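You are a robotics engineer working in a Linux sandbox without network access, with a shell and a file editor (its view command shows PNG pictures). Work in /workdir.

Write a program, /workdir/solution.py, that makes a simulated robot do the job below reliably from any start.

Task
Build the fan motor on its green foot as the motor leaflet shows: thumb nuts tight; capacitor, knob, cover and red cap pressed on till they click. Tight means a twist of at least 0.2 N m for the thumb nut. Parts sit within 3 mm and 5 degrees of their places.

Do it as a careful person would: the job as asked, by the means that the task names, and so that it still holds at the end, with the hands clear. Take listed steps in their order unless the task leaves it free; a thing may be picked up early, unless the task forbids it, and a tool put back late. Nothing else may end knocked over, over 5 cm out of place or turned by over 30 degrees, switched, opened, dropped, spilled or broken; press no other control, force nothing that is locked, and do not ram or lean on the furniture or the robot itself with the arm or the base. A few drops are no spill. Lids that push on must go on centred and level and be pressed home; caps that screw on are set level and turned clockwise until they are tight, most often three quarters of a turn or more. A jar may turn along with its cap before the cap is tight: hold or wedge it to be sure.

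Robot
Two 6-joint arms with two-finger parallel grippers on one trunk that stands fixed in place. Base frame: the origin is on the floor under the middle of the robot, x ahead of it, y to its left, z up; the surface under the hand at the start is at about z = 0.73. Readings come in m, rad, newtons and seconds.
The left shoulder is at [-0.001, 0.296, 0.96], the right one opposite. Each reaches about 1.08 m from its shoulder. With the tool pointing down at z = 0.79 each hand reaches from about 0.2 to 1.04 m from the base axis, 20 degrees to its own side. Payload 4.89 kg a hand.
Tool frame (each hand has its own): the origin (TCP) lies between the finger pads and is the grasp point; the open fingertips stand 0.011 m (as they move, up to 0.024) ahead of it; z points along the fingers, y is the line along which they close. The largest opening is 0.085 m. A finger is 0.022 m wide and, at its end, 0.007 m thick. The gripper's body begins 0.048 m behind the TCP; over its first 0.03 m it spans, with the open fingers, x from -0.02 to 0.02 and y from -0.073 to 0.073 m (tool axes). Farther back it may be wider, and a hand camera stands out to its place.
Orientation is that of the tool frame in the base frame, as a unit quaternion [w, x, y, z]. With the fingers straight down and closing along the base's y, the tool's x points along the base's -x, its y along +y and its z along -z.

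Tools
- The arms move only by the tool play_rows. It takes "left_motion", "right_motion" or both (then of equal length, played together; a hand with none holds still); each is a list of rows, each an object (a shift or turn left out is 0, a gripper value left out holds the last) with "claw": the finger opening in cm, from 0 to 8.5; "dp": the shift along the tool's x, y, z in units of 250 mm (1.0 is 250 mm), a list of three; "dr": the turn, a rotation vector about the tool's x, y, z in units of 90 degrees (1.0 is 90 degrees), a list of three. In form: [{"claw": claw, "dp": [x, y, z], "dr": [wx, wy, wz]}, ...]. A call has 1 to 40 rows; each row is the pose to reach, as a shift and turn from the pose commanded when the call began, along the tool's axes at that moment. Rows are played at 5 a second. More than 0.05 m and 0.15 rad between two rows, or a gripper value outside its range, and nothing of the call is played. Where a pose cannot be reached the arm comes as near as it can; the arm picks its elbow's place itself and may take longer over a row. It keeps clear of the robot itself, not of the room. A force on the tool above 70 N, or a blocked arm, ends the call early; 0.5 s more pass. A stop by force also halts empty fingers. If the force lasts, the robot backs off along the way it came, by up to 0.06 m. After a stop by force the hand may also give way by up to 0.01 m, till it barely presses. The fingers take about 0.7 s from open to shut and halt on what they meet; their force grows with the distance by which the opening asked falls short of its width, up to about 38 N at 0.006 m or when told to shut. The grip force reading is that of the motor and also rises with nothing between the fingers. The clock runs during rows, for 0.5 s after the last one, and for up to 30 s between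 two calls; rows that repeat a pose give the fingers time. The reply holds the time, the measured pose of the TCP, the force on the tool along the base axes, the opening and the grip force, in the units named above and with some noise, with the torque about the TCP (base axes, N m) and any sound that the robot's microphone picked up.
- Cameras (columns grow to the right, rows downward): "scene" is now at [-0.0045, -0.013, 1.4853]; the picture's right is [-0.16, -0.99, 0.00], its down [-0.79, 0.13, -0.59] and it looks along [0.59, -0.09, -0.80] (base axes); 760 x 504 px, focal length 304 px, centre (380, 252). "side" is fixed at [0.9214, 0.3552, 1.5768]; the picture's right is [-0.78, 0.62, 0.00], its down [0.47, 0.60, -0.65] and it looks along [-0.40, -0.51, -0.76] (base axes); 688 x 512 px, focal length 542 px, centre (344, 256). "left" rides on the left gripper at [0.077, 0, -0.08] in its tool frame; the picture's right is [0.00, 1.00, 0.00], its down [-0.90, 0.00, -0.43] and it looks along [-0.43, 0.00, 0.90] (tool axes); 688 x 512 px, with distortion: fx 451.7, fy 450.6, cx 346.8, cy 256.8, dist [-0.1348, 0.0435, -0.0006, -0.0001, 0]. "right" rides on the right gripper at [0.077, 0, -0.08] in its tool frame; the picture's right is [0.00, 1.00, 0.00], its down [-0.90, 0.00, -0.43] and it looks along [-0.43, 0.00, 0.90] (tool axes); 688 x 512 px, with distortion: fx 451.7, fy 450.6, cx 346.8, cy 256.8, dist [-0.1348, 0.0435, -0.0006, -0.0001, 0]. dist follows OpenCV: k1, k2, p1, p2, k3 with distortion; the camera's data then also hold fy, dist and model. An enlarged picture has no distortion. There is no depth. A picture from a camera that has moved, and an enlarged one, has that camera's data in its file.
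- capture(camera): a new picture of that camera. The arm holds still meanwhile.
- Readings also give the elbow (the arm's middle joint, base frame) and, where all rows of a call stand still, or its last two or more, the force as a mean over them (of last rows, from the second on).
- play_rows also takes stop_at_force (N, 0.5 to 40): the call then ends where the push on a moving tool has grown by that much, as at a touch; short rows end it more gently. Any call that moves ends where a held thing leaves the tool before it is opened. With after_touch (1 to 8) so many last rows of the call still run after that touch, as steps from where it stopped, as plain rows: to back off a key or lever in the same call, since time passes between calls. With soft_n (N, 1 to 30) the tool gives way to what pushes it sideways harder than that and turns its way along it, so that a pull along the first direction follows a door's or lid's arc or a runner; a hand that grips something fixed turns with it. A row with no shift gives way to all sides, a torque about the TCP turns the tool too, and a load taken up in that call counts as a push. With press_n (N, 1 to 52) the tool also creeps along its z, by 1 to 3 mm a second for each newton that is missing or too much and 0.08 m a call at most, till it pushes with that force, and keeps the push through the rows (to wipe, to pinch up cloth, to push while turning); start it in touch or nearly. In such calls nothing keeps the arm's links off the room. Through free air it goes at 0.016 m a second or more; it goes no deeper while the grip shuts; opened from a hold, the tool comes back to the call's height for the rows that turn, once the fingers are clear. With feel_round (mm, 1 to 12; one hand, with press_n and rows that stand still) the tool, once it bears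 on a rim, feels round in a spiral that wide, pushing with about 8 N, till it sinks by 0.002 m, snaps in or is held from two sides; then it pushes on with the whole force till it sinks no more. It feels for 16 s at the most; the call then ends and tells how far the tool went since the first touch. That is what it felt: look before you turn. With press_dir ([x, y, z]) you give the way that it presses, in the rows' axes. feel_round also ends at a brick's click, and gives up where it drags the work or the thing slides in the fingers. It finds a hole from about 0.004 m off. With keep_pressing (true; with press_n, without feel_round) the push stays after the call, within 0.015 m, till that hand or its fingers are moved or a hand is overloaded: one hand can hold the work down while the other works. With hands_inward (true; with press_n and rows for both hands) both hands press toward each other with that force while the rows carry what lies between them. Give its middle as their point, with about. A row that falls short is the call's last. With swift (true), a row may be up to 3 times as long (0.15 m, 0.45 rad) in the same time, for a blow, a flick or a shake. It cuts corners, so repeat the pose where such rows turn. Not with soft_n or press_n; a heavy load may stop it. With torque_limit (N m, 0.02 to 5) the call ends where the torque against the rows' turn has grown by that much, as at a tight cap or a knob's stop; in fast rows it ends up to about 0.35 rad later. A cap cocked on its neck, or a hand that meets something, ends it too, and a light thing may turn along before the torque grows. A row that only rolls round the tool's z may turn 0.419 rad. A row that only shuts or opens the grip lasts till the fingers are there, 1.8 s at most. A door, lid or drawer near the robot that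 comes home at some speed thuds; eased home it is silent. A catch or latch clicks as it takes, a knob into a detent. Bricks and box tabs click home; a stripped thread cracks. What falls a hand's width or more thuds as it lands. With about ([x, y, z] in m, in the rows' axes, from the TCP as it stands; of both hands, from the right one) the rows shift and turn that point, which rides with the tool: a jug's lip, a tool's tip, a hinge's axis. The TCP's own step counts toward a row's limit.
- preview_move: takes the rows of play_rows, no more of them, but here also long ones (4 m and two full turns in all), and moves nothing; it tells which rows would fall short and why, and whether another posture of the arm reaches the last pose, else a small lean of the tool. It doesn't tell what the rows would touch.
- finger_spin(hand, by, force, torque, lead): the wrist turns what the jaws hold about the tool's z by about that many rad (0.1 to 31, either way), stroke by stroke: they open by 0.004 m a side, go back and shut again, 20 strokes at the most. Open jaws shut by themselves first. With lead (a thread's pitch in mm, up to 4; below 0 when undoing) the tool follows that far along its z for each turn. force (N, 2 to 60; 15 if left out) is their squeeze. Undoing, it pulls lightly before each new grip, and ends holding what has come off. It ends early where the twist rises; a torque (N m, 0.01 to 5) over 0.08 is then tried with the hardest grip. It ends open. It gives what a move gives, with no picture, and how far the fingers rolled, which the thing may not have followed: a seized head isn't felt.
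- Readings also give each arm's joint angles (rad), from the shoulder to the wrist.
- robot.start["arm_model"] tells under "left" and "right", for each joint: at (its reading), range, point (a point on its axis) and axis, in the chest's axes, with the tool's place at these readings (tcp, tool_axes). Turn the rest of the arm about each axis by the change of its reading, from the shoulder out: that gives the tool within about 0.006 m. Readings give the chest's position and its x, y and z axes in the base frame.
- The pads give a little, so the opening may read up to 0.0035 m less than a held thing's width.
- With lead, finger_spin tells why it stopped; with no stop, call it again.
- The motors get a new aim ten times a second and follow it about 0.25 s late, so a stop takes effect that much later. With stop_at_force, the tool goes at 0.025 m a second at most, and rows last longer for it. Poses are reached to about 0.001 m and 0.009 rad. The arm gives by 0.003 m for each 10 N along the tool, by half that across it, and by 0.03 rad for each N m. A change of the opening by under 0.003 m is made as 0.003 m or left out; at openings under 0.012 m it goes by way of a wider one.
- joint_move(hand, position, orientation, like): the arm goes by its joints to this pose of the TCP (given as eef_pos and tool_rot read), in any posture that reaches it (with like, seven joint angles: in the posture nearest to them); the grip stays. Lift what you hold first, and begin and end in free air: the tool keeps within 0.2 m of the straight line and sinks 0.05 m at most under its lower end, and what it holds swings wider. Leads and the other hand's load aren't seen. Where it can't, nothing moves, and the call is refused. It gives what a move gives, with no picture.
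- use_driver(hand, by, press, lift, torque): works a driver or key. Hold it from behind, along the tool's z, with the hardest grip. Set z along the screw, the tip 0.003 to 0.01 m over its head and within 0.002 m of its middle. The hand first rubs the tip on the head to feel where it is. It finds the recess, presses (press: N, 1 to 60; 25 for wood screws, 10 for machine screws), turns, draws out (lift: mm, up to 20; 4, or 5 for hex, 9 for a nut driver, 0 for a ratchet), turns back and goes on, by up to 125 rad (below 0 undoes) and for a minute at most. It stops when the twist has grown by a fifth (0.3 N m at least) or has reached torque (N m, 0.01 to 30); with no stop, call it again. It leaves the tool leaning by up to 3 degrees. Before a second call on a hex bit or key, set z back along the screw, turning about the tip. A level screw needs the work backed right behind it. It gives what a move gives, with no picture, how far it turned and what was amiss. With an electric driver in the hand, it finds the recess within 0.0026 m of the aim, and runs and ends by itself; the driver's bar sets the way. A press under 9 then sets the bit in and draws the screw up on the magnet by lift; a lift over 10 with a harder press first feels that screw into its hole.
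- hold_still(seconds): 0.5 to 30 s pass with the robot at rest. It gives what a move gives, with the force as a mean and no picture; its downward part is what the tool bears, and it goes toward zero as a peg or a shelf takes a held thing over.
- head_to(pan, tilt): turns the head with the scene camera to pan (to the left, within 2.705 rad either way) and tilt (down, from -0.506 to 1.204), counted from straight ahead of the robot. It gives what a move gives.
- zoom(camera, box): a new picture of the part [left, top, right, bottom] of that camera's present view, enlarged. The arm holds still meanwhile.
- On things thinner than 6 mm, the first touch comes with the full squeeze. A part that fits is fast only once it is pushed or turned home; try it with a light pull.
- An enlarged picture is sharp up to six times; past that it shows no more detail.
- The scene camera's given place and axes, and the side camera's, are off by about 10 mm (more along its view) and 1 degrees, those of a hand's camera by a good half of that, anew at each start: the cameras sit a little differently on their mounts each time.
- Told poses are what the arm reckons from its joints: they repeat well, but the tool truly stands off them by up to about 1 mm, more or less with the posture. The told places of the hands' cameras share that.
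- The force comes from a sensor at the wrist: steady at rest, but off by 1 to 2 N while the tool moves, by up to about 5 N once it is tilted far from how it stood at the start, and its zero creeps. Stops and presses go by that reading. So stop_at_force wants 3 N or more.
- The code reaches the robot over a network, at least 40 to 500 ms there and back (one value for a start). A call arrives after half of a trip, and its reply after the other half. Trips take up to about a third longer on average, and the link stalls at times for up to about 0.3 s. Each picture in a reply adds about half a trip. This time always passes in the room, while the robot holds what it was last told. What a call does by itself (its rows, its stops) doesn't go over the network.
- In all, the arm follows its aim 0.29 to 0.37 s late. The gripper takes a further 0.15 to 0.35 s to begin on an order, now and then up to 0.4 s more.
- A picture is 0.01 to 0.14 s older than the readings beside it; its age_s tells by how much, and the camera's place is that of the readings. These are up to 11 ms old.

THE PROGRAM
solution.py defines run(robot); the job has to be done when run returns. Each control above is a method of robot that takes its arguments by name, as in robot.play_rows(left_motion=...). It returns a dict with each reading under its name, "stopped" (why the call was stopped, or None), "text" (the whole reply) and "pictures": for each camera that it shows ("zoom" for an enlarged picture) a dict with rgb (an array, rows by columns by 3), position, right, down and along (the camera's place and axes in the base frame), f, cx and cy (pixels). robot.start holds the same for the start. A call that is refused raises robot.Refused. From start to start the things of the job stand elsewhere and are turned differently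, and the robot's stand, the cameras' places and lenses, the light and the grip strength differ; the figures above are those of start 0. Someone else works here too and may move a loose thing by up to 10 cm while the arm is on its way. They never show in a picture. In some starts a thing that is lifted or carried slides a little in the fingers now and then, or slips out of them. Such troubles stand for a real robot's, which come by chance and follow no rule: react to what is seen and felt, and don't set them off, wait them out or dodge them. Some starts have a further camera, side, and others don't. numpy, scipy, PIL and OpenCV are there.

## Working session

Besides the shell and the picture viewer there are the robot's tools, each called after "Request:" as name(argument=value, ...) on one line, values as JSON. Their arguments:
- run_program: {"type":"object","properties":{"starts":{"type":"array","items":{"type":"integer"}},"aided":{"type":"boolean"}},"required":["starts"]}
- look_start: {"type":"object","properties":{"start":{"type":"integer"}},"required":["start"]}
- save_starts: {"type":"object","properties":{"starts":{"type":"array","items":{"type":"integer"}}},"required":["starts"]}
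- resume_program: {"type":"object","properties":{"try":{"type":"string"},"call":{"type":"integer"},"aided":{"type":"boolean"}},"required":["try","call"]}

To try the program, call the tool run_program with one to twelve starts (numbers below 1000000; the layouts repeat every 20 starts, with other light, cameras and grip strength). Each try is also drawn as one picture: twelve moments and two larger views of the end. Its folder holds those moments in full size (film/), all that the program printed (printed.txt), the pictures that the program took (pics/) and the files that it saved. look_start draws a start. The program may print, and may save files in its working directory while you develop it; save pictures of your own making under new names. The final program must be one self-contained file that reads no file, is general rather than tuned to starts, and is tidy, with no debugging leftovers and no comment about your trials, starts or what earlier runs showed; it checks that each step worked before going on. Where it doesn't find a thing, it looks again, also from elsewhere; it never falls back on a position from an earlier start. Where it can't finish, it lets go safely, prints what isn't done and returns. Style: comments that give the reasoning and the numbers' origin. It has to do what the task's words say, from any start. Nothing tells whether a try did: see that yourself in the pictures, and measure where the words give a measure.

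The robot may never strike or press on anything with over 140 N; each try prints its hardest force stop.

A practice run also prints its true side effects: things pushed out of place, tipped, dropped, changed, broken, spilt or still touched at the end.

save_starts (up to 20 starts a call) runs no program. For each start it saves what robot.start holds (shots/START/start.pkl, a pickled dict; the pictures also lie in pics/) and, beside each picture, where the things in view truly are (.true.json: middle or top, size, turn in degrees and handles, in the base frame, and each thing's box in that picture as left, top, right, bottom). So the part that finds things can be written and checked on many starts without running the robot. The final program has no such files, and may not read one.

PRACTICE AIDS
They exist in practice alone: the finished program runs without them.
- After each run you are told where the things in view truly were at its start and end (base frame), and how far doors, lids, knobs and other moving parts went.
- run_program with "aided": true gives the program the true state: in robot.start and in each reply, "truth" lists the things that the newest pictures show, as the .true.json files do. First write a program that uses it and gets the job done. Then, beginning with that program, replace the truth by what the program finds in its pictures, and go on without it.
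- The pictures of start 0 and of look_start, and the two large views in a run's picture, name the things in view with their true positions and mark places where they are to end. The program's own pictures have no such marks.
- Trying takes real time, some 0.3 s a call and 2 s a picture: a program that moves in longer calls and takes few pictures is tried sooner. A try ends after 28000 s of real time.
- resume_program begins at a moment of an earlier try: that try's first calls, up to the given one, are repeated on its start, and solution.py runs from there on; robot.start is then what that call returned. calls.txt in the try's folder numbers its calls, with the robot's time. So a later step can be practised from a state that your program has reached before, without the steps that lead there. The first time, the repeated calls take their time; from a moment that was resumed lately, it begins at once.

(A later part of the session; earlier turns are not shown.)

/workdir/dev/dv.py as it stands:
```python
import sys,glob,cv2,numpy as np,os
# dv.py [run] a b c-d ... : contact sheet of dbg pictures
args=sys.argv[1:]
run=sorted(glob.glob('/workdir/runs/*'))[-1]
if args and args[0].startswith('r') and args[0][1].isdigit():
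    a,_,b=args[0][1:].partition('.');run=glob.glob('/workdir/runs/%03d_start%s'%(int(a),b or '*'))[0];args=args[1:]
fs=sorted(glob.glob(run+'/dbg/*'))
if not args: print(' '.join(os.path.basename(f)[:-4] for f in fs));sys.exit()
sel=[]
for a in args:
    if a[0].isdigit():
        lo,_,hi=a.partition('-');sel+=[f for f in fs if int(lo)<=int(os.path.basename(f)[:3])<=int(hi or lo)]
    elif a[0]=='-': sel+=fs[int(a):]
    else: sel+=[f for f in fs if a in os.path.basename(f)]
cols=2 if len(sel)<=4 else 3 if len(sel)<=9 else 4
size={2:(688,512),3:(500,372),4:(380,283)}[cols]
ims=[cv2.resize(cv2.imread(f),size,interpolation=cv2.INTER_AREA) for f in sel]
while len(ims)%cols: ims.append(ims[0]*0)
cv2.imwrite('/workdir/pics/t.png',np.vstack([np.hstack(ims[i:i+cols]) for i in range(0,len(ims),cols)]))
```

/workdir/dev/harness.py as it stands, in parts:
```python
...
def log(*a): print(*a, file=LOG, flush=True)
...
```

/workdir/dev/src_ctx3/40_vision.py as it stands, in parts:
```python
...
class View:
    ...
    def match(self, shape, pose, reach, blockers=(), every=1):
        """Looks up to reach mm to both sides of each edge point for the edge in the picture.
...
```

View /workdir/runs/018_start0/film.png

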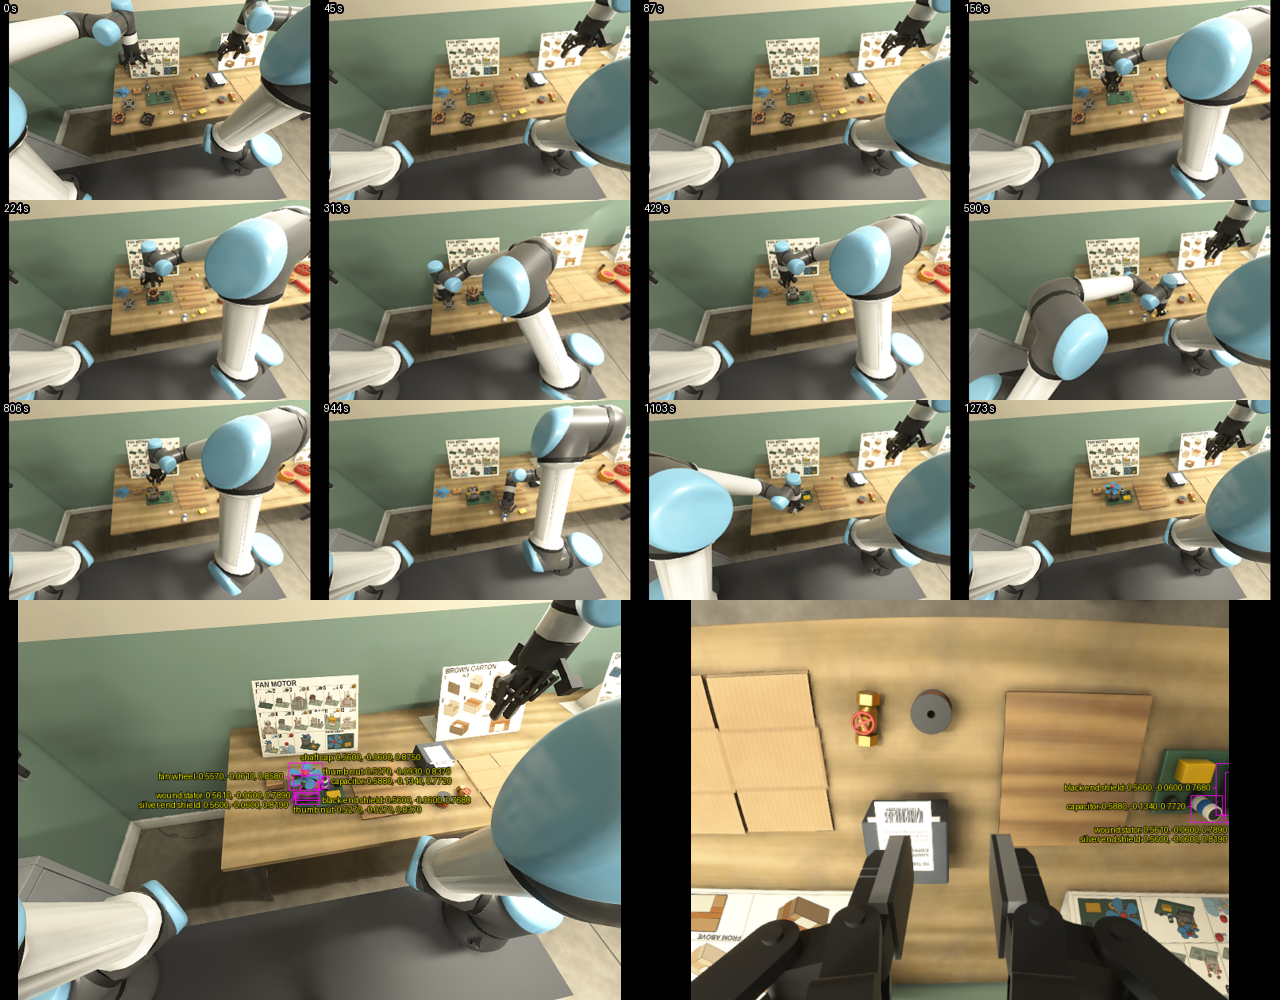

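```bash
cd /workdir; grep -v '^#\|^       ' runs/018_start0/log.txt | grep -v '^    take\|^    put\|stroke\|tighten' | cut -c1-170 | head -230
```

```text
adjust left 12 [0. 0. 0.] 0.0 foot 0.52 pads 0.86 [560.83 -59.47 729.8 ] lean [-0. -0.] yaw 0.1 [ 1.59  1.4  -2.07] [-0.05 -0.74  0.09]
adjust right 12 [0. 0. 0.] 0.0 foot 0.59 pads 0.85 [560.46 -59.92 730.39] lean [ 0. -0.] yaw 0.0 [ 3.75  4.44 -1.85] [-0.13  0.27  0.74]
dump 1 survey
stock: missing [] 
    fan 1.02 [664.52 179.97 730.  ] lean [-0.  0.] yaw 52.9 
    black end shield 1.00 [392.02   1.71 730.  ] lean [-0.  0.] yaw 63.6 
    rotor 0.95 [662.65 -28.75 730.  ] lean [-0.  0.] yaw 0.0 
    silver end shield 0.94 [531.37 121.85 730.  ] lean [-0.  0.] yaw 85.4 
    stator 0.90 [425.5  189.62 730.  ] lean [-0.  0.] yaw 83.4 
    knob 1.10 [ 592.05 -500.2   730.  ] lean [-0.  0.] yaw 0.0 
    sleeve 1.08 [ 454.6  -495.23  730.  ] lean [-0.  0.] yaw 0.0 
    bearing 1.06 [ 646.51 -305.8   740.31] lean [-0.  0.] yaw -0.0 
    terminal block 1.04 [ 740.44 -473.83  729.82] lean [-0.  0.] yaw 1.6 
    collar 1.03 [ 420.79 -166.01  730.  ] lean [-0.  0.] yaw -0.0 
    cover 1.02 [ 385.07 -381.88  729.6 ] lean [-0.  0.] yaw 101.7 
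    thumb nut 1.02 [ 363.02 -310.57  730.  ] lean [-0.  0.] yaw -0.0 
    thumb nut 1.02 [ 830.99 -439.59  730.  ] lean [-0.  0.] yaw 0.0 
    red cap 0.99 [ 724.68 -425.39  730.  ] lean [-0.  0.] yaw -0.0 
    capacitor 0.99 [ 333.58 -235.55  742.55] lean [35.03 82.9 ] yaw 157.1 
    bearing 0.98 [ 690.02 -151.38  730.  ] lean [-0.  0.] yaw -0.0 
    thumb nut 0.93 [ 511.62 -288.73  740.09] lean [-0.  0.] yaw -0.0 
    thumb nut 0.93 [429.74 -87.74 730.  ] lean [-0.  0.] yaw -0.0
== state 0 after call 68 t=108.4
PLAN build black end shield right lean -0 tip 3.0 crowd 0.00 0.00
hover: merit 1.15 colour 0.92 moved [-0.02  0.42 -0.03] [392.     2.14 729.97] lean [ 0.15 -0.09] yaw 63.6
at grasp: err [ 0.32  0.26 -0.04]
in hand: merit 1.24 [1.24 0.93 0.94 0.87 0.84 0.84 0.83 1.09 0.56 0.58 1.09] shift [-0.04 -0.    0.15] turn [-0.02  0.01  0.01]
foot: support 0.69 shift [ 0.44  0.07 -0.04] turn -0.16
down 0 0: height 0.65 off [0.28 0.19] force [-0.4 -0.4  1.7] True
after: merit 1.11 rel. seat [-0.01  0.02  0.07] tilt 0.5
== state 1 after call 87 t=167.4
PLAN build bearing right lean -0 tip 5.5 crowd 0.00 1.72
hover: merit 1.12 colour 0.96 moved [-0.03  0.2  -0.02] [ 690.   -151.17  729.98] lean [-0.01  0.03] yaw -0.0
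at grasp: err [-0.33 -0.2  -0.39]
in hand: merit 1.16 [1.16 1.02 1.02 1.02 0.63] shift [ 0.04 -0.02 -0.26] turn [ 0.08 -0.2   0.  ]
foot: support 0.66 shift [-0.44  0.05  0.06] turn 0.15
mate: support 0.66 top moved [0.55 0.21 0.16] off [ 0.34  0.2  18.56]
down 0 0: height -0.29 off [ 0.22 -0.35] force [0.4 0.1 1. ] True
after: merit 1.20 rel. seat [ 0.05 -0.03 -0.37] tilt 0.4
== state 2 after call 107 t=193.3
PLAN build stator right lean -0 tip 20.0 crowd 0.00 0.00
hover: merit 1.27 colour 1.00 moved [0.01 0.24 0.3 ] [425.51 189.87 730.3 ] lean [ 0.04 -0.02] yaw 83.3
at grasp: err [ 0.48 -0.12 -0.16]
in hand: merit 1.26 [1.26 0.85 0.84 0.82 0.86 0.83 0.82 1.11 0.47 0.53 1.11] shift [ 0.25  0.02 -0.24] turn [ 0.03 -0.03 -0.  ]
foot: support 0.72 shift [ 0.42 -0.1  -0.03] turn -0.14
down 0 0: height 0.65 off [ 0.31 -0.02] force [ 0.1  0.  -4.4] True
after: merit 1.16 rel. seat [0.21 0.09 0.06] tilt 0.1
== state 3 after call 127 t=224.4
PLAN build rotor right lean -0 tip 68.0 crowd 0.00 0.00
hover: merit 1.09 colour 1.00 moved [0.02 0.12 0.02] [662.67 -28.63 730.02] lean [-0.05 -0.06] yaw 0.0
at grasp: err [-0.69 -0.22  0.18]
in hand: merit 1.16 [1.16 1.04 0.59 0.52 1.04] shift [-0.32  0.14 -0.06] turn [ 0.1  0.  -0. ]
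foot: support 0.69 shift [-0.08  0.15  0.01] turn 0.02
mate: support 0.65 top moved [ 0.14 -0.08  0.02] off [ 0.29  0.07 57.42]
down 0 0: height 0.08 off [-0.32 -0.81] force [-0.2 -0.4 -1.4] True
after: merit 1.21 rel. seat [-0.26 -0.13 -0.34] tilt 0.1
== state 4 after call 147 t=251.2
PLAN build sleeve right lean -0 tip 5.5 crowd 0.00 0.27
hover: merit 1.15 colour 1.00 moved [-0.09  0.25 -0.02] [ 454.5  -494.98  729.98] lean [-0.  0.] yaw 0.0
at grasp: err [-0.02  0.1   0.39]
in hand: merit 1.15 [1.15 1.02 1.02 1.01 1.02] shift [-0.37  0.   -0.06] turn [-0.01 -0.06 -0.  ]
foot: support 0.66 shift [-0.1  -0.15 -0.02] turn 0.02
mate: support 0.77 top moved [-0.61 -0.36  0.  ] off [-0.61 -0.36 73.  ]
down 0 0: height -0.02 off [-0.02  0.1 ] force [0.3 0.  1.4] True
after: merit 1.01 rel. seat [-0.75  0.6  -0.22] tilt 0.2
== state 5 after call 167 t=281.6
PLAN build bearing right lean -0 tip 2.5 crowd 0.09 0.04
hover: merit 1.13 colour 0.96 moved [ 0.12  0.05 -0.07] [ 646.62 -305.75  740.24] lean [-0.    0.04] yaw -0.0
at grasp: err [-0.16 -0.12  0.35]
in hand: merit 1.13 [1.13 1.   1.   1.   0.63] shift [ 0.03  0.01 -0.13] turn [ 0.02 -0.02 -0.  ]
foot: support 0.65 shift [ 0.09  0.11 -0.03] turn 0.02
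mate: support 0.77 top moved [-0.2   0.05  0.01] off [-0.81 -0.31 62.72]
down 0 0: height -0.07 off [-0.07  0.1 ] force [ 0.8 -0.3  1. ] True
after: merit 1.14 rel. seat [-1.07 -0.28 -0.09] tilt 0.1
== state 6 after call 186 t=306.7
PLAN build silver end shield right lean -0 tip 33.5 crowd 0.00 0.04
hover: merit 1.10 colour 1.00 moved [0.06 0.08 0.01] [531.43 121.92 730.01] lean [ 0.12 -0.09] yaw 85.3
at grasp: err [ 0.04 -0.18  0.19]
in hand: merit 0.98 [0.98 0.68 0.69 0.57 0.67 0.58 0.65 0.86 0.86 0.86 0.86] shift [-0.13 -0.1  -0.17] turn [ 0.04 -0.11 -0.03]
foot: support 0.65 shift [-0.31 -0.19  0.  ] turn 0.03
mate: support 0.67 top moved [ 0.25 -0.13  0.  ] off [-0.56 -0.44 79.22]
down 0 0: height 0.33 off [-0.15  0.39] force [0.3 0.2 1.1] True
after: merit 1.05 rel. seat [ 0.31  0.26 -0.2 ] tilt 0.2
== state 7 after call 207 t=333.8
PLAN build thumb nut right lean -0 tip 6.0 crowd 0.00 0.08
hover: merit 1.15 colour 0.98 moved [ 0.07  0.37 -0.  ] [429.81 -87.37 730.  ] lean [-0.  0.] yaw -0.0
at grasp: err [0.07 0.29 0.12]
in hand: merit 1.13 [1.13 1.   0.92 1.   0.99] shift [-0.01 -0.08 -0.11] turn [-0.07 -0.17 -0.  ]
foot: support 0.63 shift [ 0.76  0.28 -0.01] turn -0.32
down 0 0: height 5.97 off [-0.37  0.16] force [ 0.6 -0.5  1.5] True
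after: merit 1.24 rel. seat [ 1.   -0.72  0.29] tilt 0.3
== state 8 after call 277 t=451.2
PLAN build thumb nut right lean -0 tip 6.0 crowd 0.00 0.07
hover: merit 1.05 colour 0.95 moved [-0.2   0.05 -0.  ] [ 511.42 -288.68  740.09] lean [-0.  0.] yaw -0.0
at grasp: err [-0.64 -0.1   0.33]
in hand: merit 1.22 [1.22 1.07 1.07 1.08 1.08] shift [-0.51 -0.05 -0.17] turn [ 0.05 -0.38  0.  ]
foot: support 0.66 shift [-0.66  0.   -0.01] turn 0.42
down 0 0: height 6.22 off [ 0.24 -0.03] force [ 0.7  0.6 -0.8] True
after: merit 1.22 rel. seat [-0.2   0.09  0.1 ] tilt 0.1
== state 9 after call 354 t=578.9
PLAN build thumb nut left lean -0 tip 6.0 crowd 0.00 0.07
hover: merit 1.20 colour 1.00 moved [-0.29  0.27  0.05] [ 362.73 -310.3   730.05] lean [-0.02 -0.01] yaw -0.0
at grasp: err [-0.3  -0.03  0.36]
in hand: merit 1.18 [1.18 1.04 1.04 1.04 1.04] shift [-1.08  0.04 -0.24] turn [-0.04 -0.32 -0.  ]
foot: support 0.55 shift [-0.44 -0.42  0.  ] turn 0.11
down 0 0: height 6.44 off [ 0.44 -0.17] force [-0.4  0.   0.7] True
after: merit 1.19 rel. seat [-0.76  0.48 -0.03] tilt 0.3
== state 10 after call 431 t=708.7
PLAN build thumb nut right lean -0 tip 6.0 crowd 0.00 0.07
hover: merit 0.06 colour 0.94 moved [ 1.1 -1.4  0. ] [ 832.09 -440.99  730.  ] lean [0. 0.] yaw 0.0
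dump 2 round
examine thumb nut 4 [(0.1, '[ 815.38 -433.49  770.7 ]', 112), (0.08, '[ 816.35 -427.11  777.65]', 96), (0.07, '[ 817.35 -450.96  759.07]', 92), (0.06, '[ 838.15 -420.93  
dump 3 round
suspect thumb nut 1.08 [ 774.73 -440.39  737.53] 2
dump 4 round
examine thumb nut 4 [(1.22, '[ 774.83 -440.33  737.15]', 0), (1.22, '[ 774.83 -440.33  737.14]', 0), (0.21, '[ 783.91 -427.51  736.95]', 82), (0.19, '[ 785.01 -429.11  74
SETBACK the thumb nut was not as it had been seen
PLAN build thumb nut right lean -0 tip 6.0 crowd 0.00 0.07
hover: merit 1.10 colour 1.00 moved [0.53 0.08 0.04] [ 775.36 -440.25  730.04] lean [ 0.   -0.01] yaw 180.0
at grasp: err [-0.07 -0.22 -0.22]
in hand: merit 1.17 [1.17 1.03 1.03 1.04 1.04] shift [-0.2  -0.01 -0.11] turn [ 0.03 -0.36  0.  ]
foot: support 0.70 shift [0.33 0.44 0.07] turn -0.32
down 0 0: height 6.04 off [ 0.19 -0.11] force [0.7 0.9 1.1] True
after: merit 1.23 rel. seat [0.05 0.12 0.13] tilt 0.3
== state 11 after call 556 t=903.3
PLAN build knob right lean -0 tip 6.0 crowd 0.00 0.05
hover: merit 1.10 colour 1.00 moved [-0.1  -0.34 -0.01] [ 591.95 -500.54  729.99] lean [-0.01 -0.  ] yaw 0.0
at grasp: err [-0.26 -0.04  0.52]
in hand: merit 1.06 [1.06 0.79 0.9  0.8  0.9 ] shift [-0.57 -0.05  0.03] turn [ 0.05 -0.5   0.  ]
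foot: support 0.67 shift [ 0.43  0.76 -0.  ] turn -0.07
down 0 0: height 1.94 off [-0.29 -0.05] force [0.7 0.8 1.7] True
pressed 12: height 0.6520946339780949 1
after: merit 0.98 rel. seat [ 0.04 -0.08 -0.12] tilt 0.3
== state 12 after call 577 t=932.1
PLAN build capacitor right lean -36 tip 27.5 crowd 0.00 0.00
hover: merit 1.12 colour 1.00 moved [ 0.21  0.14 -0.13] [ 333.79 -235.41  742.42] lean [35.25 82.77] yaw 156.9
at grasp: err [ 0.25 -0.56  0.16]
in hand: merit 0.96 [0.96 0.84 0.85 0.82 0.83] shift [-0.56 -0.07  0.14] turn [ 0.01 -0.32 -0.02]
foot: support 0.60 shift [-0.31 -0.47  0.03] turn 0.07
down 0 0: height 10.35 off [-0.12 -0.19] force [ 3.3  0.4 -0.2] True
pressed 12: height 2.33249483139889 0
pressed 20: height 0.5535914644874538 1
after: merit 1.13 rel. seat [ 0.15 -0.01 -0.11] tilt 0.4
== state 13 after call 598 t=965.3
PLAN build terminal block right lean -0 tip 8.0 crowd 0.00 0.61
hover: merit 1.20 colour 1.00 moved [0.27 0.4  0.05] [ 740.71 -473.43  729.87] lean [ 0.   -0.02] yaw 1.7
at grasp: err [-0.21  0.26  0.26]
in hand: merit 1.07 [1.07 0.79 0.53 0.26 0.19 0.21 0.14 0.94 0.94 0.94 0.94] shift [-0.13 -0.04 -0.26] turn [-0.08 -0.46  0.2 ]
foot: support 0.59 shift [0.33 0.96 0.05] turn -0.04
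down 0 0: height 0.03 off [-0.04 -0.21] force [1.2 0.7 1.4] True
after: merit 1.22 rel. seat [-0.41  0.12 -0.24] tilt 0.1
== state 14 after call 617 t=989.8
PLAN build cover left lean -0 tip 13.0 crowd 0.00 0.05
hover: merit 1.03 colour 0.98 moved [-0.24 -0.35  0.15] [ 384.83 -382.23  729.75] lean [-0.02 -0.01] yaw 101.7
at grasp: err [-0.   -0.01 -0.21]
in hand: merit 1.08 [1.08 0.54 0.43 0.18 0.14 0.11 0.09 0.98 0.98 0.98 0.42] shift [-0.75  0.02 -0.56] turn [-0.03 -0.96  0.08]
foot: support 0.51 shift [0.32 1.31 0.08] turn -0.08
mate: support 0.15 top moved [0.06 0.01 0.  ] off [-0.08 -0.38 15.32]
down 0 0: height 5.23 off [-0.91  0.  ] force [-0.5 -1.  -0.4] True
pressed 12: height 0.8036775010539259 1
after: merit 0.73 rel. seat [0.45 0.03 0.28] tilt 0.2
== state 15 after call 641 t=1027.1
PLAN build collar left lean -0 tip 2.0 crowd 0.00 0.41
hover: merit 1.18 colour 1.00 moved [-0.28  0.15  0.11] [ 420.52 -165.86  730.11] lean [-0.03 -0.03] yaw -0.0
at grasp: err [-0.09  0.32  0.42]
in hand: merit 1.02 [1.02 0.9  0.9  0.9  0.9 ] shift [-0.64  0.   -0.28] turn [ 0.03 -0.5   0.  ]
foot: support 0.18 shift [-0.54  1.09 -0.  ] turn -0.08
SETBACK the foot is not where it was
in hand: merit 1.02 [1.02 0.9  0.9  0.9  0.9 ] shift [ 0.02  0.02 -0.04] turn [ 0.02 -0.07  0.  ]
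dump 5 round
examine collar 4 [(1.12, '[679.53 -79.71 733.31]', 0), (1.12, '[679.52 -79.71 733.31]', 0), (0.06, '[693.14 -71.5  747.06]', 89), (0.02, '[695.23 -93.87 750.19]', 82)]
PLAN build collar left lean -0 tip 2.0 crowd 0.00 0.41
hover: merit 1.17 colour 1.00 moved [ 0.48 -0.39  0.12] [680.01 -80.1  730.12] lean [ 0.03 -0.04] yaw 0.0
at grasp: err [ 0.23 -0.41  0.01]
in hand: merit 1.02 [1.02 0.89 0.89 0.89 0.89] shift [ 0.1   0.02 -0.14] turn [-0.05 -0.37 -0.  ]
foot: support 0.17 shift [-0.87  0.75  0.  ] turn 0.10
SETBACK the foot is not where it was
in hand: merit 1.06 [1.06 0.93 0.93 0.93 0.93] shift [ 0.07  0.   -0.12] turn [-0.01 -0.01 -0.  ]
dump 6 round
examine collar 4 [(1.15, '[440.6  -59.84 733.59]', 0), (1.14, '[440.6  -59.85 733.58]', 0), (0.05, '[438.38 -75.62 770.36]', 24), (0.04, '[426.94 -74.24 748.73]', 92)]
PLAN build collar left lean -0 tip 2.0 crowd 0.00 0.41
hover: merit 1.15 colour 0.99 moved [-0.69  0.45  0.12] [439.9  -59.39 730.12] lean [-0.04  0.01] yaw -0.0
at grasp: err [-0.29 -0.16 -0.19]
in hand: merit 1.05 [1.05 0.91 0.91 0.91 0.91] shift [-0.94  0.03 -0.22] turn [ 0.04 -0.52  0.  ]
foot: support 0.16 shift [-0.68  0.75 -0.  ] turn 0.09
SETBACK the foot is not where it was
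in hand: merit 1.07 [1.07 0.94 0.94 0.94 0.94] shift [ 0.01 -0.01 -0.04] turn [ 0.06 -0.06  0.  ]
dump 7 round
examine collar 4 [(1.23, '[ 439.59 -129.7   734.23]', 0), (1.23, '[ 439.59 -129.7   734.23]', 0), (0.07, '[ 425.25 -142.48  743.12]', 92), (0.06, '[ 450.79 -117.95  748.2
PLAN build collar right lean -0 tip 2.0 crowd 0.00 0.42
hover: merit 1.19 colour 0.99 moved [0.35 0.06 0.  ] [ 439.94 -129.64  730.  ] lean [-0.   -0.02] yaw 55.4
at grasp: err [-0.15  0.26 -0.07]
in hand: merit 1.05 [1.05 0.92 0.92 0.92 0.92] shift [-0.12 -0.02 -0.09] turn [ 0.   -0.52 -0.  ]
foot: support 0.37 shift [ 0.67 -0.09 -0.  ] turn 0.31
mate: support 0.16 top moved [ 0.3 -1.5 -0. ] off [-0.27 -1.94 37.01]
down 0 0: height -0.17 off [-0.18  0.49] force [0.5 0.6 1.4] True
after: merit 0.19 rel. seat [-0.48 -0.04 -0.12] tilt 0.0
== state 16 after call 775 t=1211.1
PLAN build fan left lean -0 tip 16.0 crowd 0.00 0.06
hover: merit 1.01 colour 1.00 moved [-0.47 -0.14  0.19] [664.04 179.83 730.19] lean [ 0.01 -0.12] yaw 52.8
at grasp: err [-0.24  0.05 -0.28]
in hand: merit 0.91 [0.91 0.47 0.47 0.44 0.44 0.44 0.45 0.8  0.8  0.8  0.8 ] shift [-0.32  0.02 -0.05] turn [ 0.17 -0.05 -0.15]
foot: support 0.36 shift [-1.26  0.41  0.  ] turn 0.03
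mate: support 0.43 top moved [-0.75 -0.82 -0.01] off [-1.02 -2.76 29.  ]
down 0 0: height 0.17 off [ 0.46 -0.11] force [ 0.1 -0.9  0.5] True
after: merit 0.80 rel. seat [ 0.14 -2.45  0.53] tilt 0.3
== state 17 after call 796 t=1240.1
PLAN build red cap right lean -0 tip 2.5 crowd 0.00 0.57
hover: merit 1.23 colour 1.00 moved [ 0.18  0.18 -0.02] [ 724.86 -425.21  729.98] lean [-0. -0.] yaw -0.0
at grasp: err [ 0.12 -0.07 -0.19]
in hand: merit 1.05 [1.05 0.95 0.94 0.95 0.95] shift [-0.22 -0.    0.14] turn [-0.    0.14  0.  ]
foot: support 0.46 shift [ 1.19 -1.97  0.  ] turn -0.20
mate: support 0.42 top moved [-0.97  1.31  0.  ] off [-1.99 -1.45  9.  ]
down 0 0: height 1.07 off [1.01 0.43] force [-0.1  1.2  2. ] True
pressed 12: height 0.24011606117005613 1
after: merit 1.10 rel. seat [-1.26  0.01 -0.71] tilt 0.1
```

```bash
cd /workdir; ls runs/018_start0/dbg | tail -52 | tr '\n' ' '; python dev/dv.py r18.0 foot_0.1 foot_0.3 foot_0.4 built_collar
```

```text
063_hover_capacitor_1.12.jpg 064_held_capacitor_0.96.jpg 065_foot_0.60.jpg 066_built_capacitor_1.13.jpg 067_hover_terminal_block_1.20.jpg 068_held_terminal_block_1.07.jpg 069_foot_0.59.jpg 070_built_terminal_block_1.22.jpg 071_hover_cover_1.03.jpg 072_held_cover_1.08.jpg 073_foot_0.51.jpg 074_mate.jpg 075_built_cover_0.73.jpg 076_hover_collar_1.18.jpg 077_held_collar_1.02.jpg 078_foot_0.18.jpg 079_held_collar_1.02.jpg 080_examine_collar_1.12.jpg 081_examine_collar_1.12.jpg 082_examine_collar_1.12.jpg 083_examine_collar_1.12.jpg 084_hover_collar_1.17.jpg 085_held_collar_1.02.jpg 086_foot_0.17.jpg 087_held_collar_1.06.jpg 088_examine_collar_1.15.jpg 089_examine_collar_1.15.jpg 090_examine_collar_1.15.jpg 091_examine_collar_1.15.jpg 092_hover_collar_1.15.jpg 093_held_collar_1.05.jpg 094_foot_0.16.jpg 095_held_collar_1.07.jpg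 096_examine_collar_1.23.jpg 097_examine_collar_1.23.jpg 098_examine_collar_1.23.jpg 099_examine_collar_1.23.jpg 100_hover_collar_1.19.jpg 101_held_collar_1.05.jpg 102_foot_0.37.jpg 103_mate.jpg 104_built_collar_0.19.jpg 105_hover_fan_1.01.jpg 106_held_fan_0.91.jpg 107_foot_0.36.jpg 108_mate.jpg 109_built_fan_0.80.jpg 110_hover_red_cap_1.23.jpg 111_held_red_cap_1.05.jpg 112_foot_0.46.jpg 113_mate.jpg 114_built_red_cap_1.10.jpg 
```

View /workdir/pics/t.png

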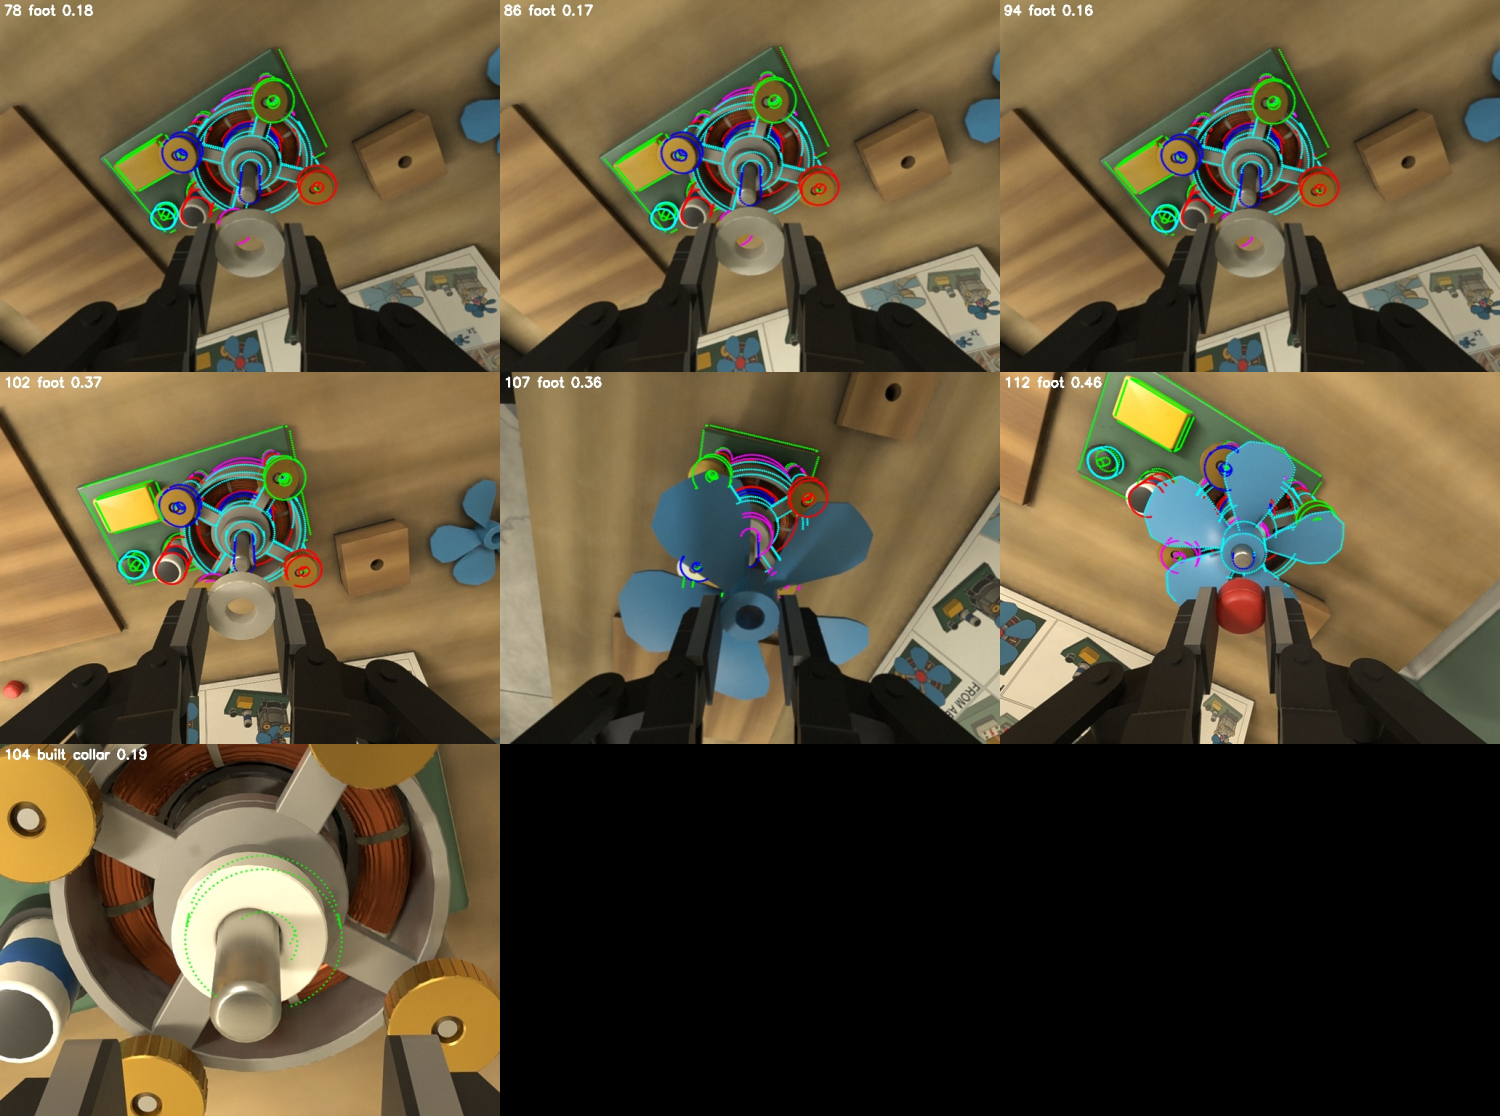

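```bash
cd /workdir; grep 'stroke\|tighten' runs/018_start0/log.txt | cut -c1-150 | head -30; echo; grep -v '^#\|^       ' runs/018_start3/log.txt | grep 'after:\|SETBACK\|down \|pressed\|mate\|PLAN' | cut -c1-130 | head -90; grep '^#' runs/018_start3/log.txt | tail -1 | cut -c1-60
```

```text
stroke 0 free True twist -2.80 height 4.50 [ 0.4 -0.3  0.8] [0.01 0.04 0.01]
stroke 1 free True twist -2.79 height 3.60 [1.2 0.1 0.4] [-0.07  0.14  0.01]
stroke 2 free True twist -2.79 height 2.91 [1.6 0.  0. ] [-0.03  0.18  0.02]
stroke 3 free True twist -2.80 height 1.71 [1.  0.1 0.1] [-0.04  0.13  0.02]
stroke 4 free True twist -2.79 height 1.11 [0.8 0.  0. ] [0.04 0.1  0.02]
stroke 5 free True twist -2.80 height 0.11 [ 0.8 -0.5  0.1] [0.05 0.11 0.01]
stroke 6 free False twist -1.88 height -0.49 [ 0.8  0.2 -0.2] [-0.06  0.05 -0.14]
   tighten 0.120 at -2.22
   tighten 0.330 at -2.57
stroke 0 free True twist -2.80 height 5.35 [2.4 3.1 2.2] [-0.03  0.16  0.02]
stroke 1 free True twist -2.80 height 4.35 [-0.2  0.   0.5] [-0.11 -0.1   0.01]
stroke 2 free True twist -2.80 height 3.85 [ 0.2 -1.   3.2] [0.05 0.07 0.02]
stroke 3 free True twist -2.80 height 2.65 [0.6 0.  0. ] [-0.02  0.07  0.03]
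stroke 4 free True twist -2.80 height 1.45 [1.4 2.5 0.1] [0.03 0.13 0.02]
stroke 5 free True twist -2.79 height 0.55 [0.7 0.2 0.3] [-0.07  0.11  0.01]
stroke 6 free False twist -1.05 height 0.05 [ 1.1 -0.1  0. ] [-0.02  0.19 -0.15]
   tighten 0.240 at -1.38
   tighten 0.310 at -1.56
stroke 0 free True twist -2.80 height 5.68 [ 0.2 -0.8  0.2] [0.04 0.06 0.02]
stroke 1 free True twist -2.80 height 4.87 [-0.6 -1.6 -0.2] [ 0.14 -0.06  0.02]
stroke 2 free True twist -2.80 height 4.18 [ 0.  -1.2 -0.3] [0.07 0.05 0.01]
stroke 3 free True twist -2.80 height 3.08 [-3.8 -0.6  0.7] [0.1  0.08 0.03]
stroke 4 free True twist -2.80 height 1.98 [ 0.3 -1.2 -0.4] [0.11 0.05 0.01]
stroke 5 free True twist -2.80 height 1.37 [-0.7 -0.7  0.2] [-0.14  0.04  0.  ]
stroke 6 free False twist -1.75 height 0.67 [0.1 1.  0.1] [ 0.06 -0.05 -0.24]
   tighten 0.330 at -2.08
stroke 0 free True twist -2.79 height 5.65 [1.8 0.4 0.4] [-0.02  0.25  0.02]
stroke 1 free True twist -2.79 height 4.45 [1.4 1.2 1. ] [-0.14  0.28  0.02]
stroke 2 free True twist -2.79 height 3.95 [1.  3.6 0.3] [0.11 0.03 0.02]
stroke 3 free True twist -2.79 height 3.25 [0.4 1.4 0.9] [0.02 0.12 0.02]

PLAN build black end shield right lean -0 tip 3.0 crowd 0.00 0.00
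down 0 0: height 0.48 off [-0.26 -0.1 ] force [-0.3 -0.3  0.5] True
after: merit 1.05 rel. seat [-0.31  0.1  -0.09] tilt 0.3
PLAN build bearing right lean -0 tip 5.5 crowd 0.00 1.66
mate: support 0.61 top moved [ 0.4  -0.24  0.12] off [-0.05 -0.13 18.52]
down 0 0: height -0.19 off [0.38 0.17] force [0.  0.4 1.6] True
after: merit 1.18 rel. seat [ 0.37 -0.17 -0.21] tilt 0.5
PLAN build stator right lean -0 tip 20.0 crowd 0.00 0.00
down 0 0: height 0.77 off [0.18 0.07] force [-0.4  0.2 -4.9] True
after: merit 1.12 rel. seat [ 0.39 -0.09  0.23] tilt 0.2
PLAN build rotor right lean -0 tip 68.0 crowd 0.00 0.00
mate: support 0.61 top moved [ 0.21 -0.1   0.04] off [ 0.62 -0.05 57.44]
down 0 0: height 0.19 off [0.65 0.62] force [-0.3 -0.5 -2.4] True
after: merit 1.20 rel. seat [ 1.13  0.44 -0.09] tilt 0.6
PLAN build sleeve left lean -0 tip 5.5 crowd 0.00 0.28
mate: support 0.68 top moved [0.85 0.55 0.03] off [ 0.85  0.55 73.03]
down 0 0: height -0.26 off [ 0.35 -0.16] force [-0.3  0.1  0.8] True
after: merit 0.86 rel. seat [ 0.5  -0.09  0.26] tilt 0.0
PLAN build bearing left lean -0 tip 2.5 crowd 0.00 0.05
mate: support 0.70 top moved [-0.34 -0.1   0.03] off [ 0.51  0.45 62.75]
down 0 0: height -0.28 off [0.02 0.2 ] force [ 0.  -0.1  0.8] True
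after: merit 1.06 rel. seat [0.34 0.44 0.26] tilt 0.3
PLAN build silver end shield left lean -0 tip 33.5 crowd 0.00 0.05
mate: support 0.51 top moved [-0.53  0.31 -0.01] off [-0.02  0.75 79.25]
down 0 0: height 44.31 off [-0.36  0.03] force [ 0.2  0.6 -1. ] True
down 0.8 0: height 44.71 off [0.73 0.45] force [-1.8  0.7 -1.2] True
down -0.8 0: height 0.81 off [-0.31  0.9 ] force [0.3 0.2 0.1] True
after: merit 0.99 rel. seat [0.49 0.08 0.89] tilt 0.1
PLAN build thumb nut left lean -0 tip 6.0 crowd 0.00 0.07
down 0 0: height 11.57 off [ 0.3 -0.1] force [ 0.2  0.6 -0.6] True
down 0.8 0: height 10.97 off [0.44 0.46] force [-0.6  0.9 -0.7] True
down -0.8 0: height 5.67 off [-0.44  0.96] force [0.4 0.7 0.8] True
after: merit 1.09 rel. seat [1.31 1.12 0.83] tilt 0.4
PLAN build thumb nut left lean -0 tip 6.0 crowd 0.00 0.08
down 0 0: height 11.78 off [-0.18  0.38] force [ 0.2 -0.1 -0.8] True
down 0.8 0: height 10.98 off [-0.1  -0.62] force [-1.4  0.2 -0.5] True
down -0.8 0: height 5.88 off [-0.4 -0.1] force [ 0.2 -0.3  0.5] True
after: merit 0.92 rel. seat [0.65 0.33 0.4 ] tilt 0.2
PLAN build thumb nut right lean -0 tip 6.0 crowd 0.02 0.07
down 0 0: height 12.81 off [ 0.06 -0.05] force [0.4 0.  0.8] True
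down 0.8 0: height 12.71 off [ 0.9  -0.46] force [-0.1  0.4  0.9] True
down -0.8 0: height 10.71 off [-1.34 -0.25] force [-0.2  0.3 -0.4] True
down 0 0.8: height 12.51 off [0.76 1.18] force [ 0.4 -0.1  1.2] True
down 0 -0.8: height 11.71 off [ 0.26 -0.91] force [0.2 0.6 0.5] True
down 1.6 0: height 11.91 off [1.52 0.13] force [0.1 0.8 1.2] True
down -1.6 0: height 5.71 off [-1.94  0.37] force [-0.1 -0.5  1.1] True
after: merit 0.15 rel. seat [ 0.1  -0.4   0.14] tilt 0.1
PLAN build thumb nut right lean -0 tip 6.0 crowd 0.00 0.08
down 0 0: height 5.67 off [0.05 0.45] force [0.3 0.  1.7] True
after: merit 1.12 rel. seat [0.25 0.54 0.44] tilt 0.4
PLAN build knob right lean -0 tip 6.0 crowd 0.00 0.05
down 0 0: height 2.60 off [0.35 0.15] force [0.5 0.2 2.1] True
pressed 12: height 1.4450985536963117 1
after: merit 0.96 rel. seat [0.35 0.53 0.22] tilt 0.5
PLAN stage capacitor right lean -90 tip 29.0 crowd 0.24 0.00
PLAN build capacitor right lean -36 tip 27.5 crowd 0.10 0.00
down 0 0: height 6.14 off [0.11 0.15] force [ 0.1  1.2 -2.7] True
pressed 12: height 4.005896747839415 0
pressed 20: height 0.2557159568332281 1
after: merit 1.11 rel. seat [ 0.21 -0.11 -0.18] tilt 0.2
PLAN build terminal block left lean -0 tip 8.0 crowd 0.00 0.61
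down 0 0: height 0.44 off [0.22 0.1 ] force [0.5 0.  1.5] True
after: merit 1.21 rel. seat [-1.    0.48 -0.13] tilt 0.2
PLAN build cover left lean -0 tip 13.0 crowd 0.00 0.05
mate: support 0.02 top moved [0.02 0.   0.  ] off [-0.49 -1.04 15.32]
down 0 0: height 1.70 off [ 1.29 -0.61] force [ 4.6 -4.3 -9.5] True
after: merit 0.68 rel. seat [0.12 0.19 0.41] tilt 0.1
PLAN build collar left lean -0 tip 2.0 crowd 0.00 0.43
mate: support 0.36 top moved [-1.16 -1.32 -0.01] off [-1.18 -0.57 37.04]
down 0 0: height -0.27 off [ 0.25 -0.49] force [ 0.5 -0.1  1.4] True
after: merit 0.28 rel. seat [ 0.24 -0.41  0.16] tilt 0.1
PLAN build fan left lean -0 tip 16.0 crowd 0.00 0.08
SETBACK the foot is not where it was
PLAN build fan left lean -0 tip 16.0 crowd 0.00 0.05
mate: support 0.02 top moved [ 0.01 -0.01  0.  ] off [-1.17 -0.58 29.04]
down 0 0: height 0.52 off [0.24 0.3 ] force [ 0.4 -0.5  1.4] True
after: merit 0.91 rel. seat [ 1.35 -0.25  0.4 ] tilt 0.1
PLAN build red cap left lean -0 tip 2.5 crowd 0.00 0.56
SETBACK the foot is not where it was
PLAN build red cap left lean -0 tip 2.5 crowd 0.00 0.56
SETBACK the foot is not where it was
PLAN build red cap left lean -0 tip 2.5 crowd 0.00 0.56
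SETBACK the foot is not where it was
PLAN build red cap left lean -0 tip 2.5 crowd 0.00 0.56
SETBACK the foot is not where it was
PLAN build red cap left lean -0 tip 2.5 crowd 0.00 0.56
SETBACK the foot is not where it was
PLAN build red cap right lean -0 tip 2.5 crowd 0.00 0.56
mate: support 0.31 top moved [-0.34  1.24 -0.  ] off [-1.51  0.66  9.04]
down 0 0: height 1.17 off [0.8  0.76] force [0.1 0.4 1.2] True
#1048 [1959s +1.7] play_rows {} R n=15 claw=-1.00 t=1578.9 p
```

```bash
cd /workdir; df -h /workdir | tail -1; du -sh runs/018_start0 runs/018_start0/*; ls runs/018_start0/pics | head -8; for d in runs/017_*; do grep '^#' $d/log.txt | tail -1 | cut -c1-40; done; python - <<'P'
import re,collections
tot=collections.Counter();n=collections.Counter()
for l in open('/workdir/runs/018_start0/log.txt'):
    m=re.match(r'#\d+ \[(\d+)s \+([\d.]+)\] (\w+)',l)
    if m: tot[m[3]]+=float(m[2]);n[m[3]]+=1;last=m[1]
print(tot,n,last)
P
```

```text
/dev/vda        252G  3.0G   79G   4% /
97M	runs/018_start0
000_left.json
000_left.png
000_right.json
000_right.png
000_scene.json
000_scene.png
000_side.json
000_side.png
#62 [74s +1.2] play_rows {} R n=9 claw=-
#62 [80s +1.1] play_rows {} R n=8 claw=-
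#62 [91s +1.5] play_rows {} R n=11 claw=
#62 [84s +1.5] play_rows {} R n=9 claw=-
#62 [73s +1.3] play_rows {} R n=8 claw=-
#62 [69s +1.4] play_rows {} R n=11 claw=
#62 [85s +1.0] play_rows {} R n=7 claw=-
#62 [73s +1.5] play_rows {} R n=11 claw=
#62 [91s +1.4] play_rows {} R n=10 claw=
#62 [83s +1.4] play_rows {} R n=8 claw=-
#62 [87s +1.2] play_rows {} R n=8 claw=-
#62 [79s +1.5] play_rows {} R n=10 claw=
Counter({'play_rows': 1228.7999999999997, 'zoom': 136.1, 'preview_move': 1.8}) Counter({'play_rows': 522, 'zoom': 147, 'preview_move': 2}) 1514
```

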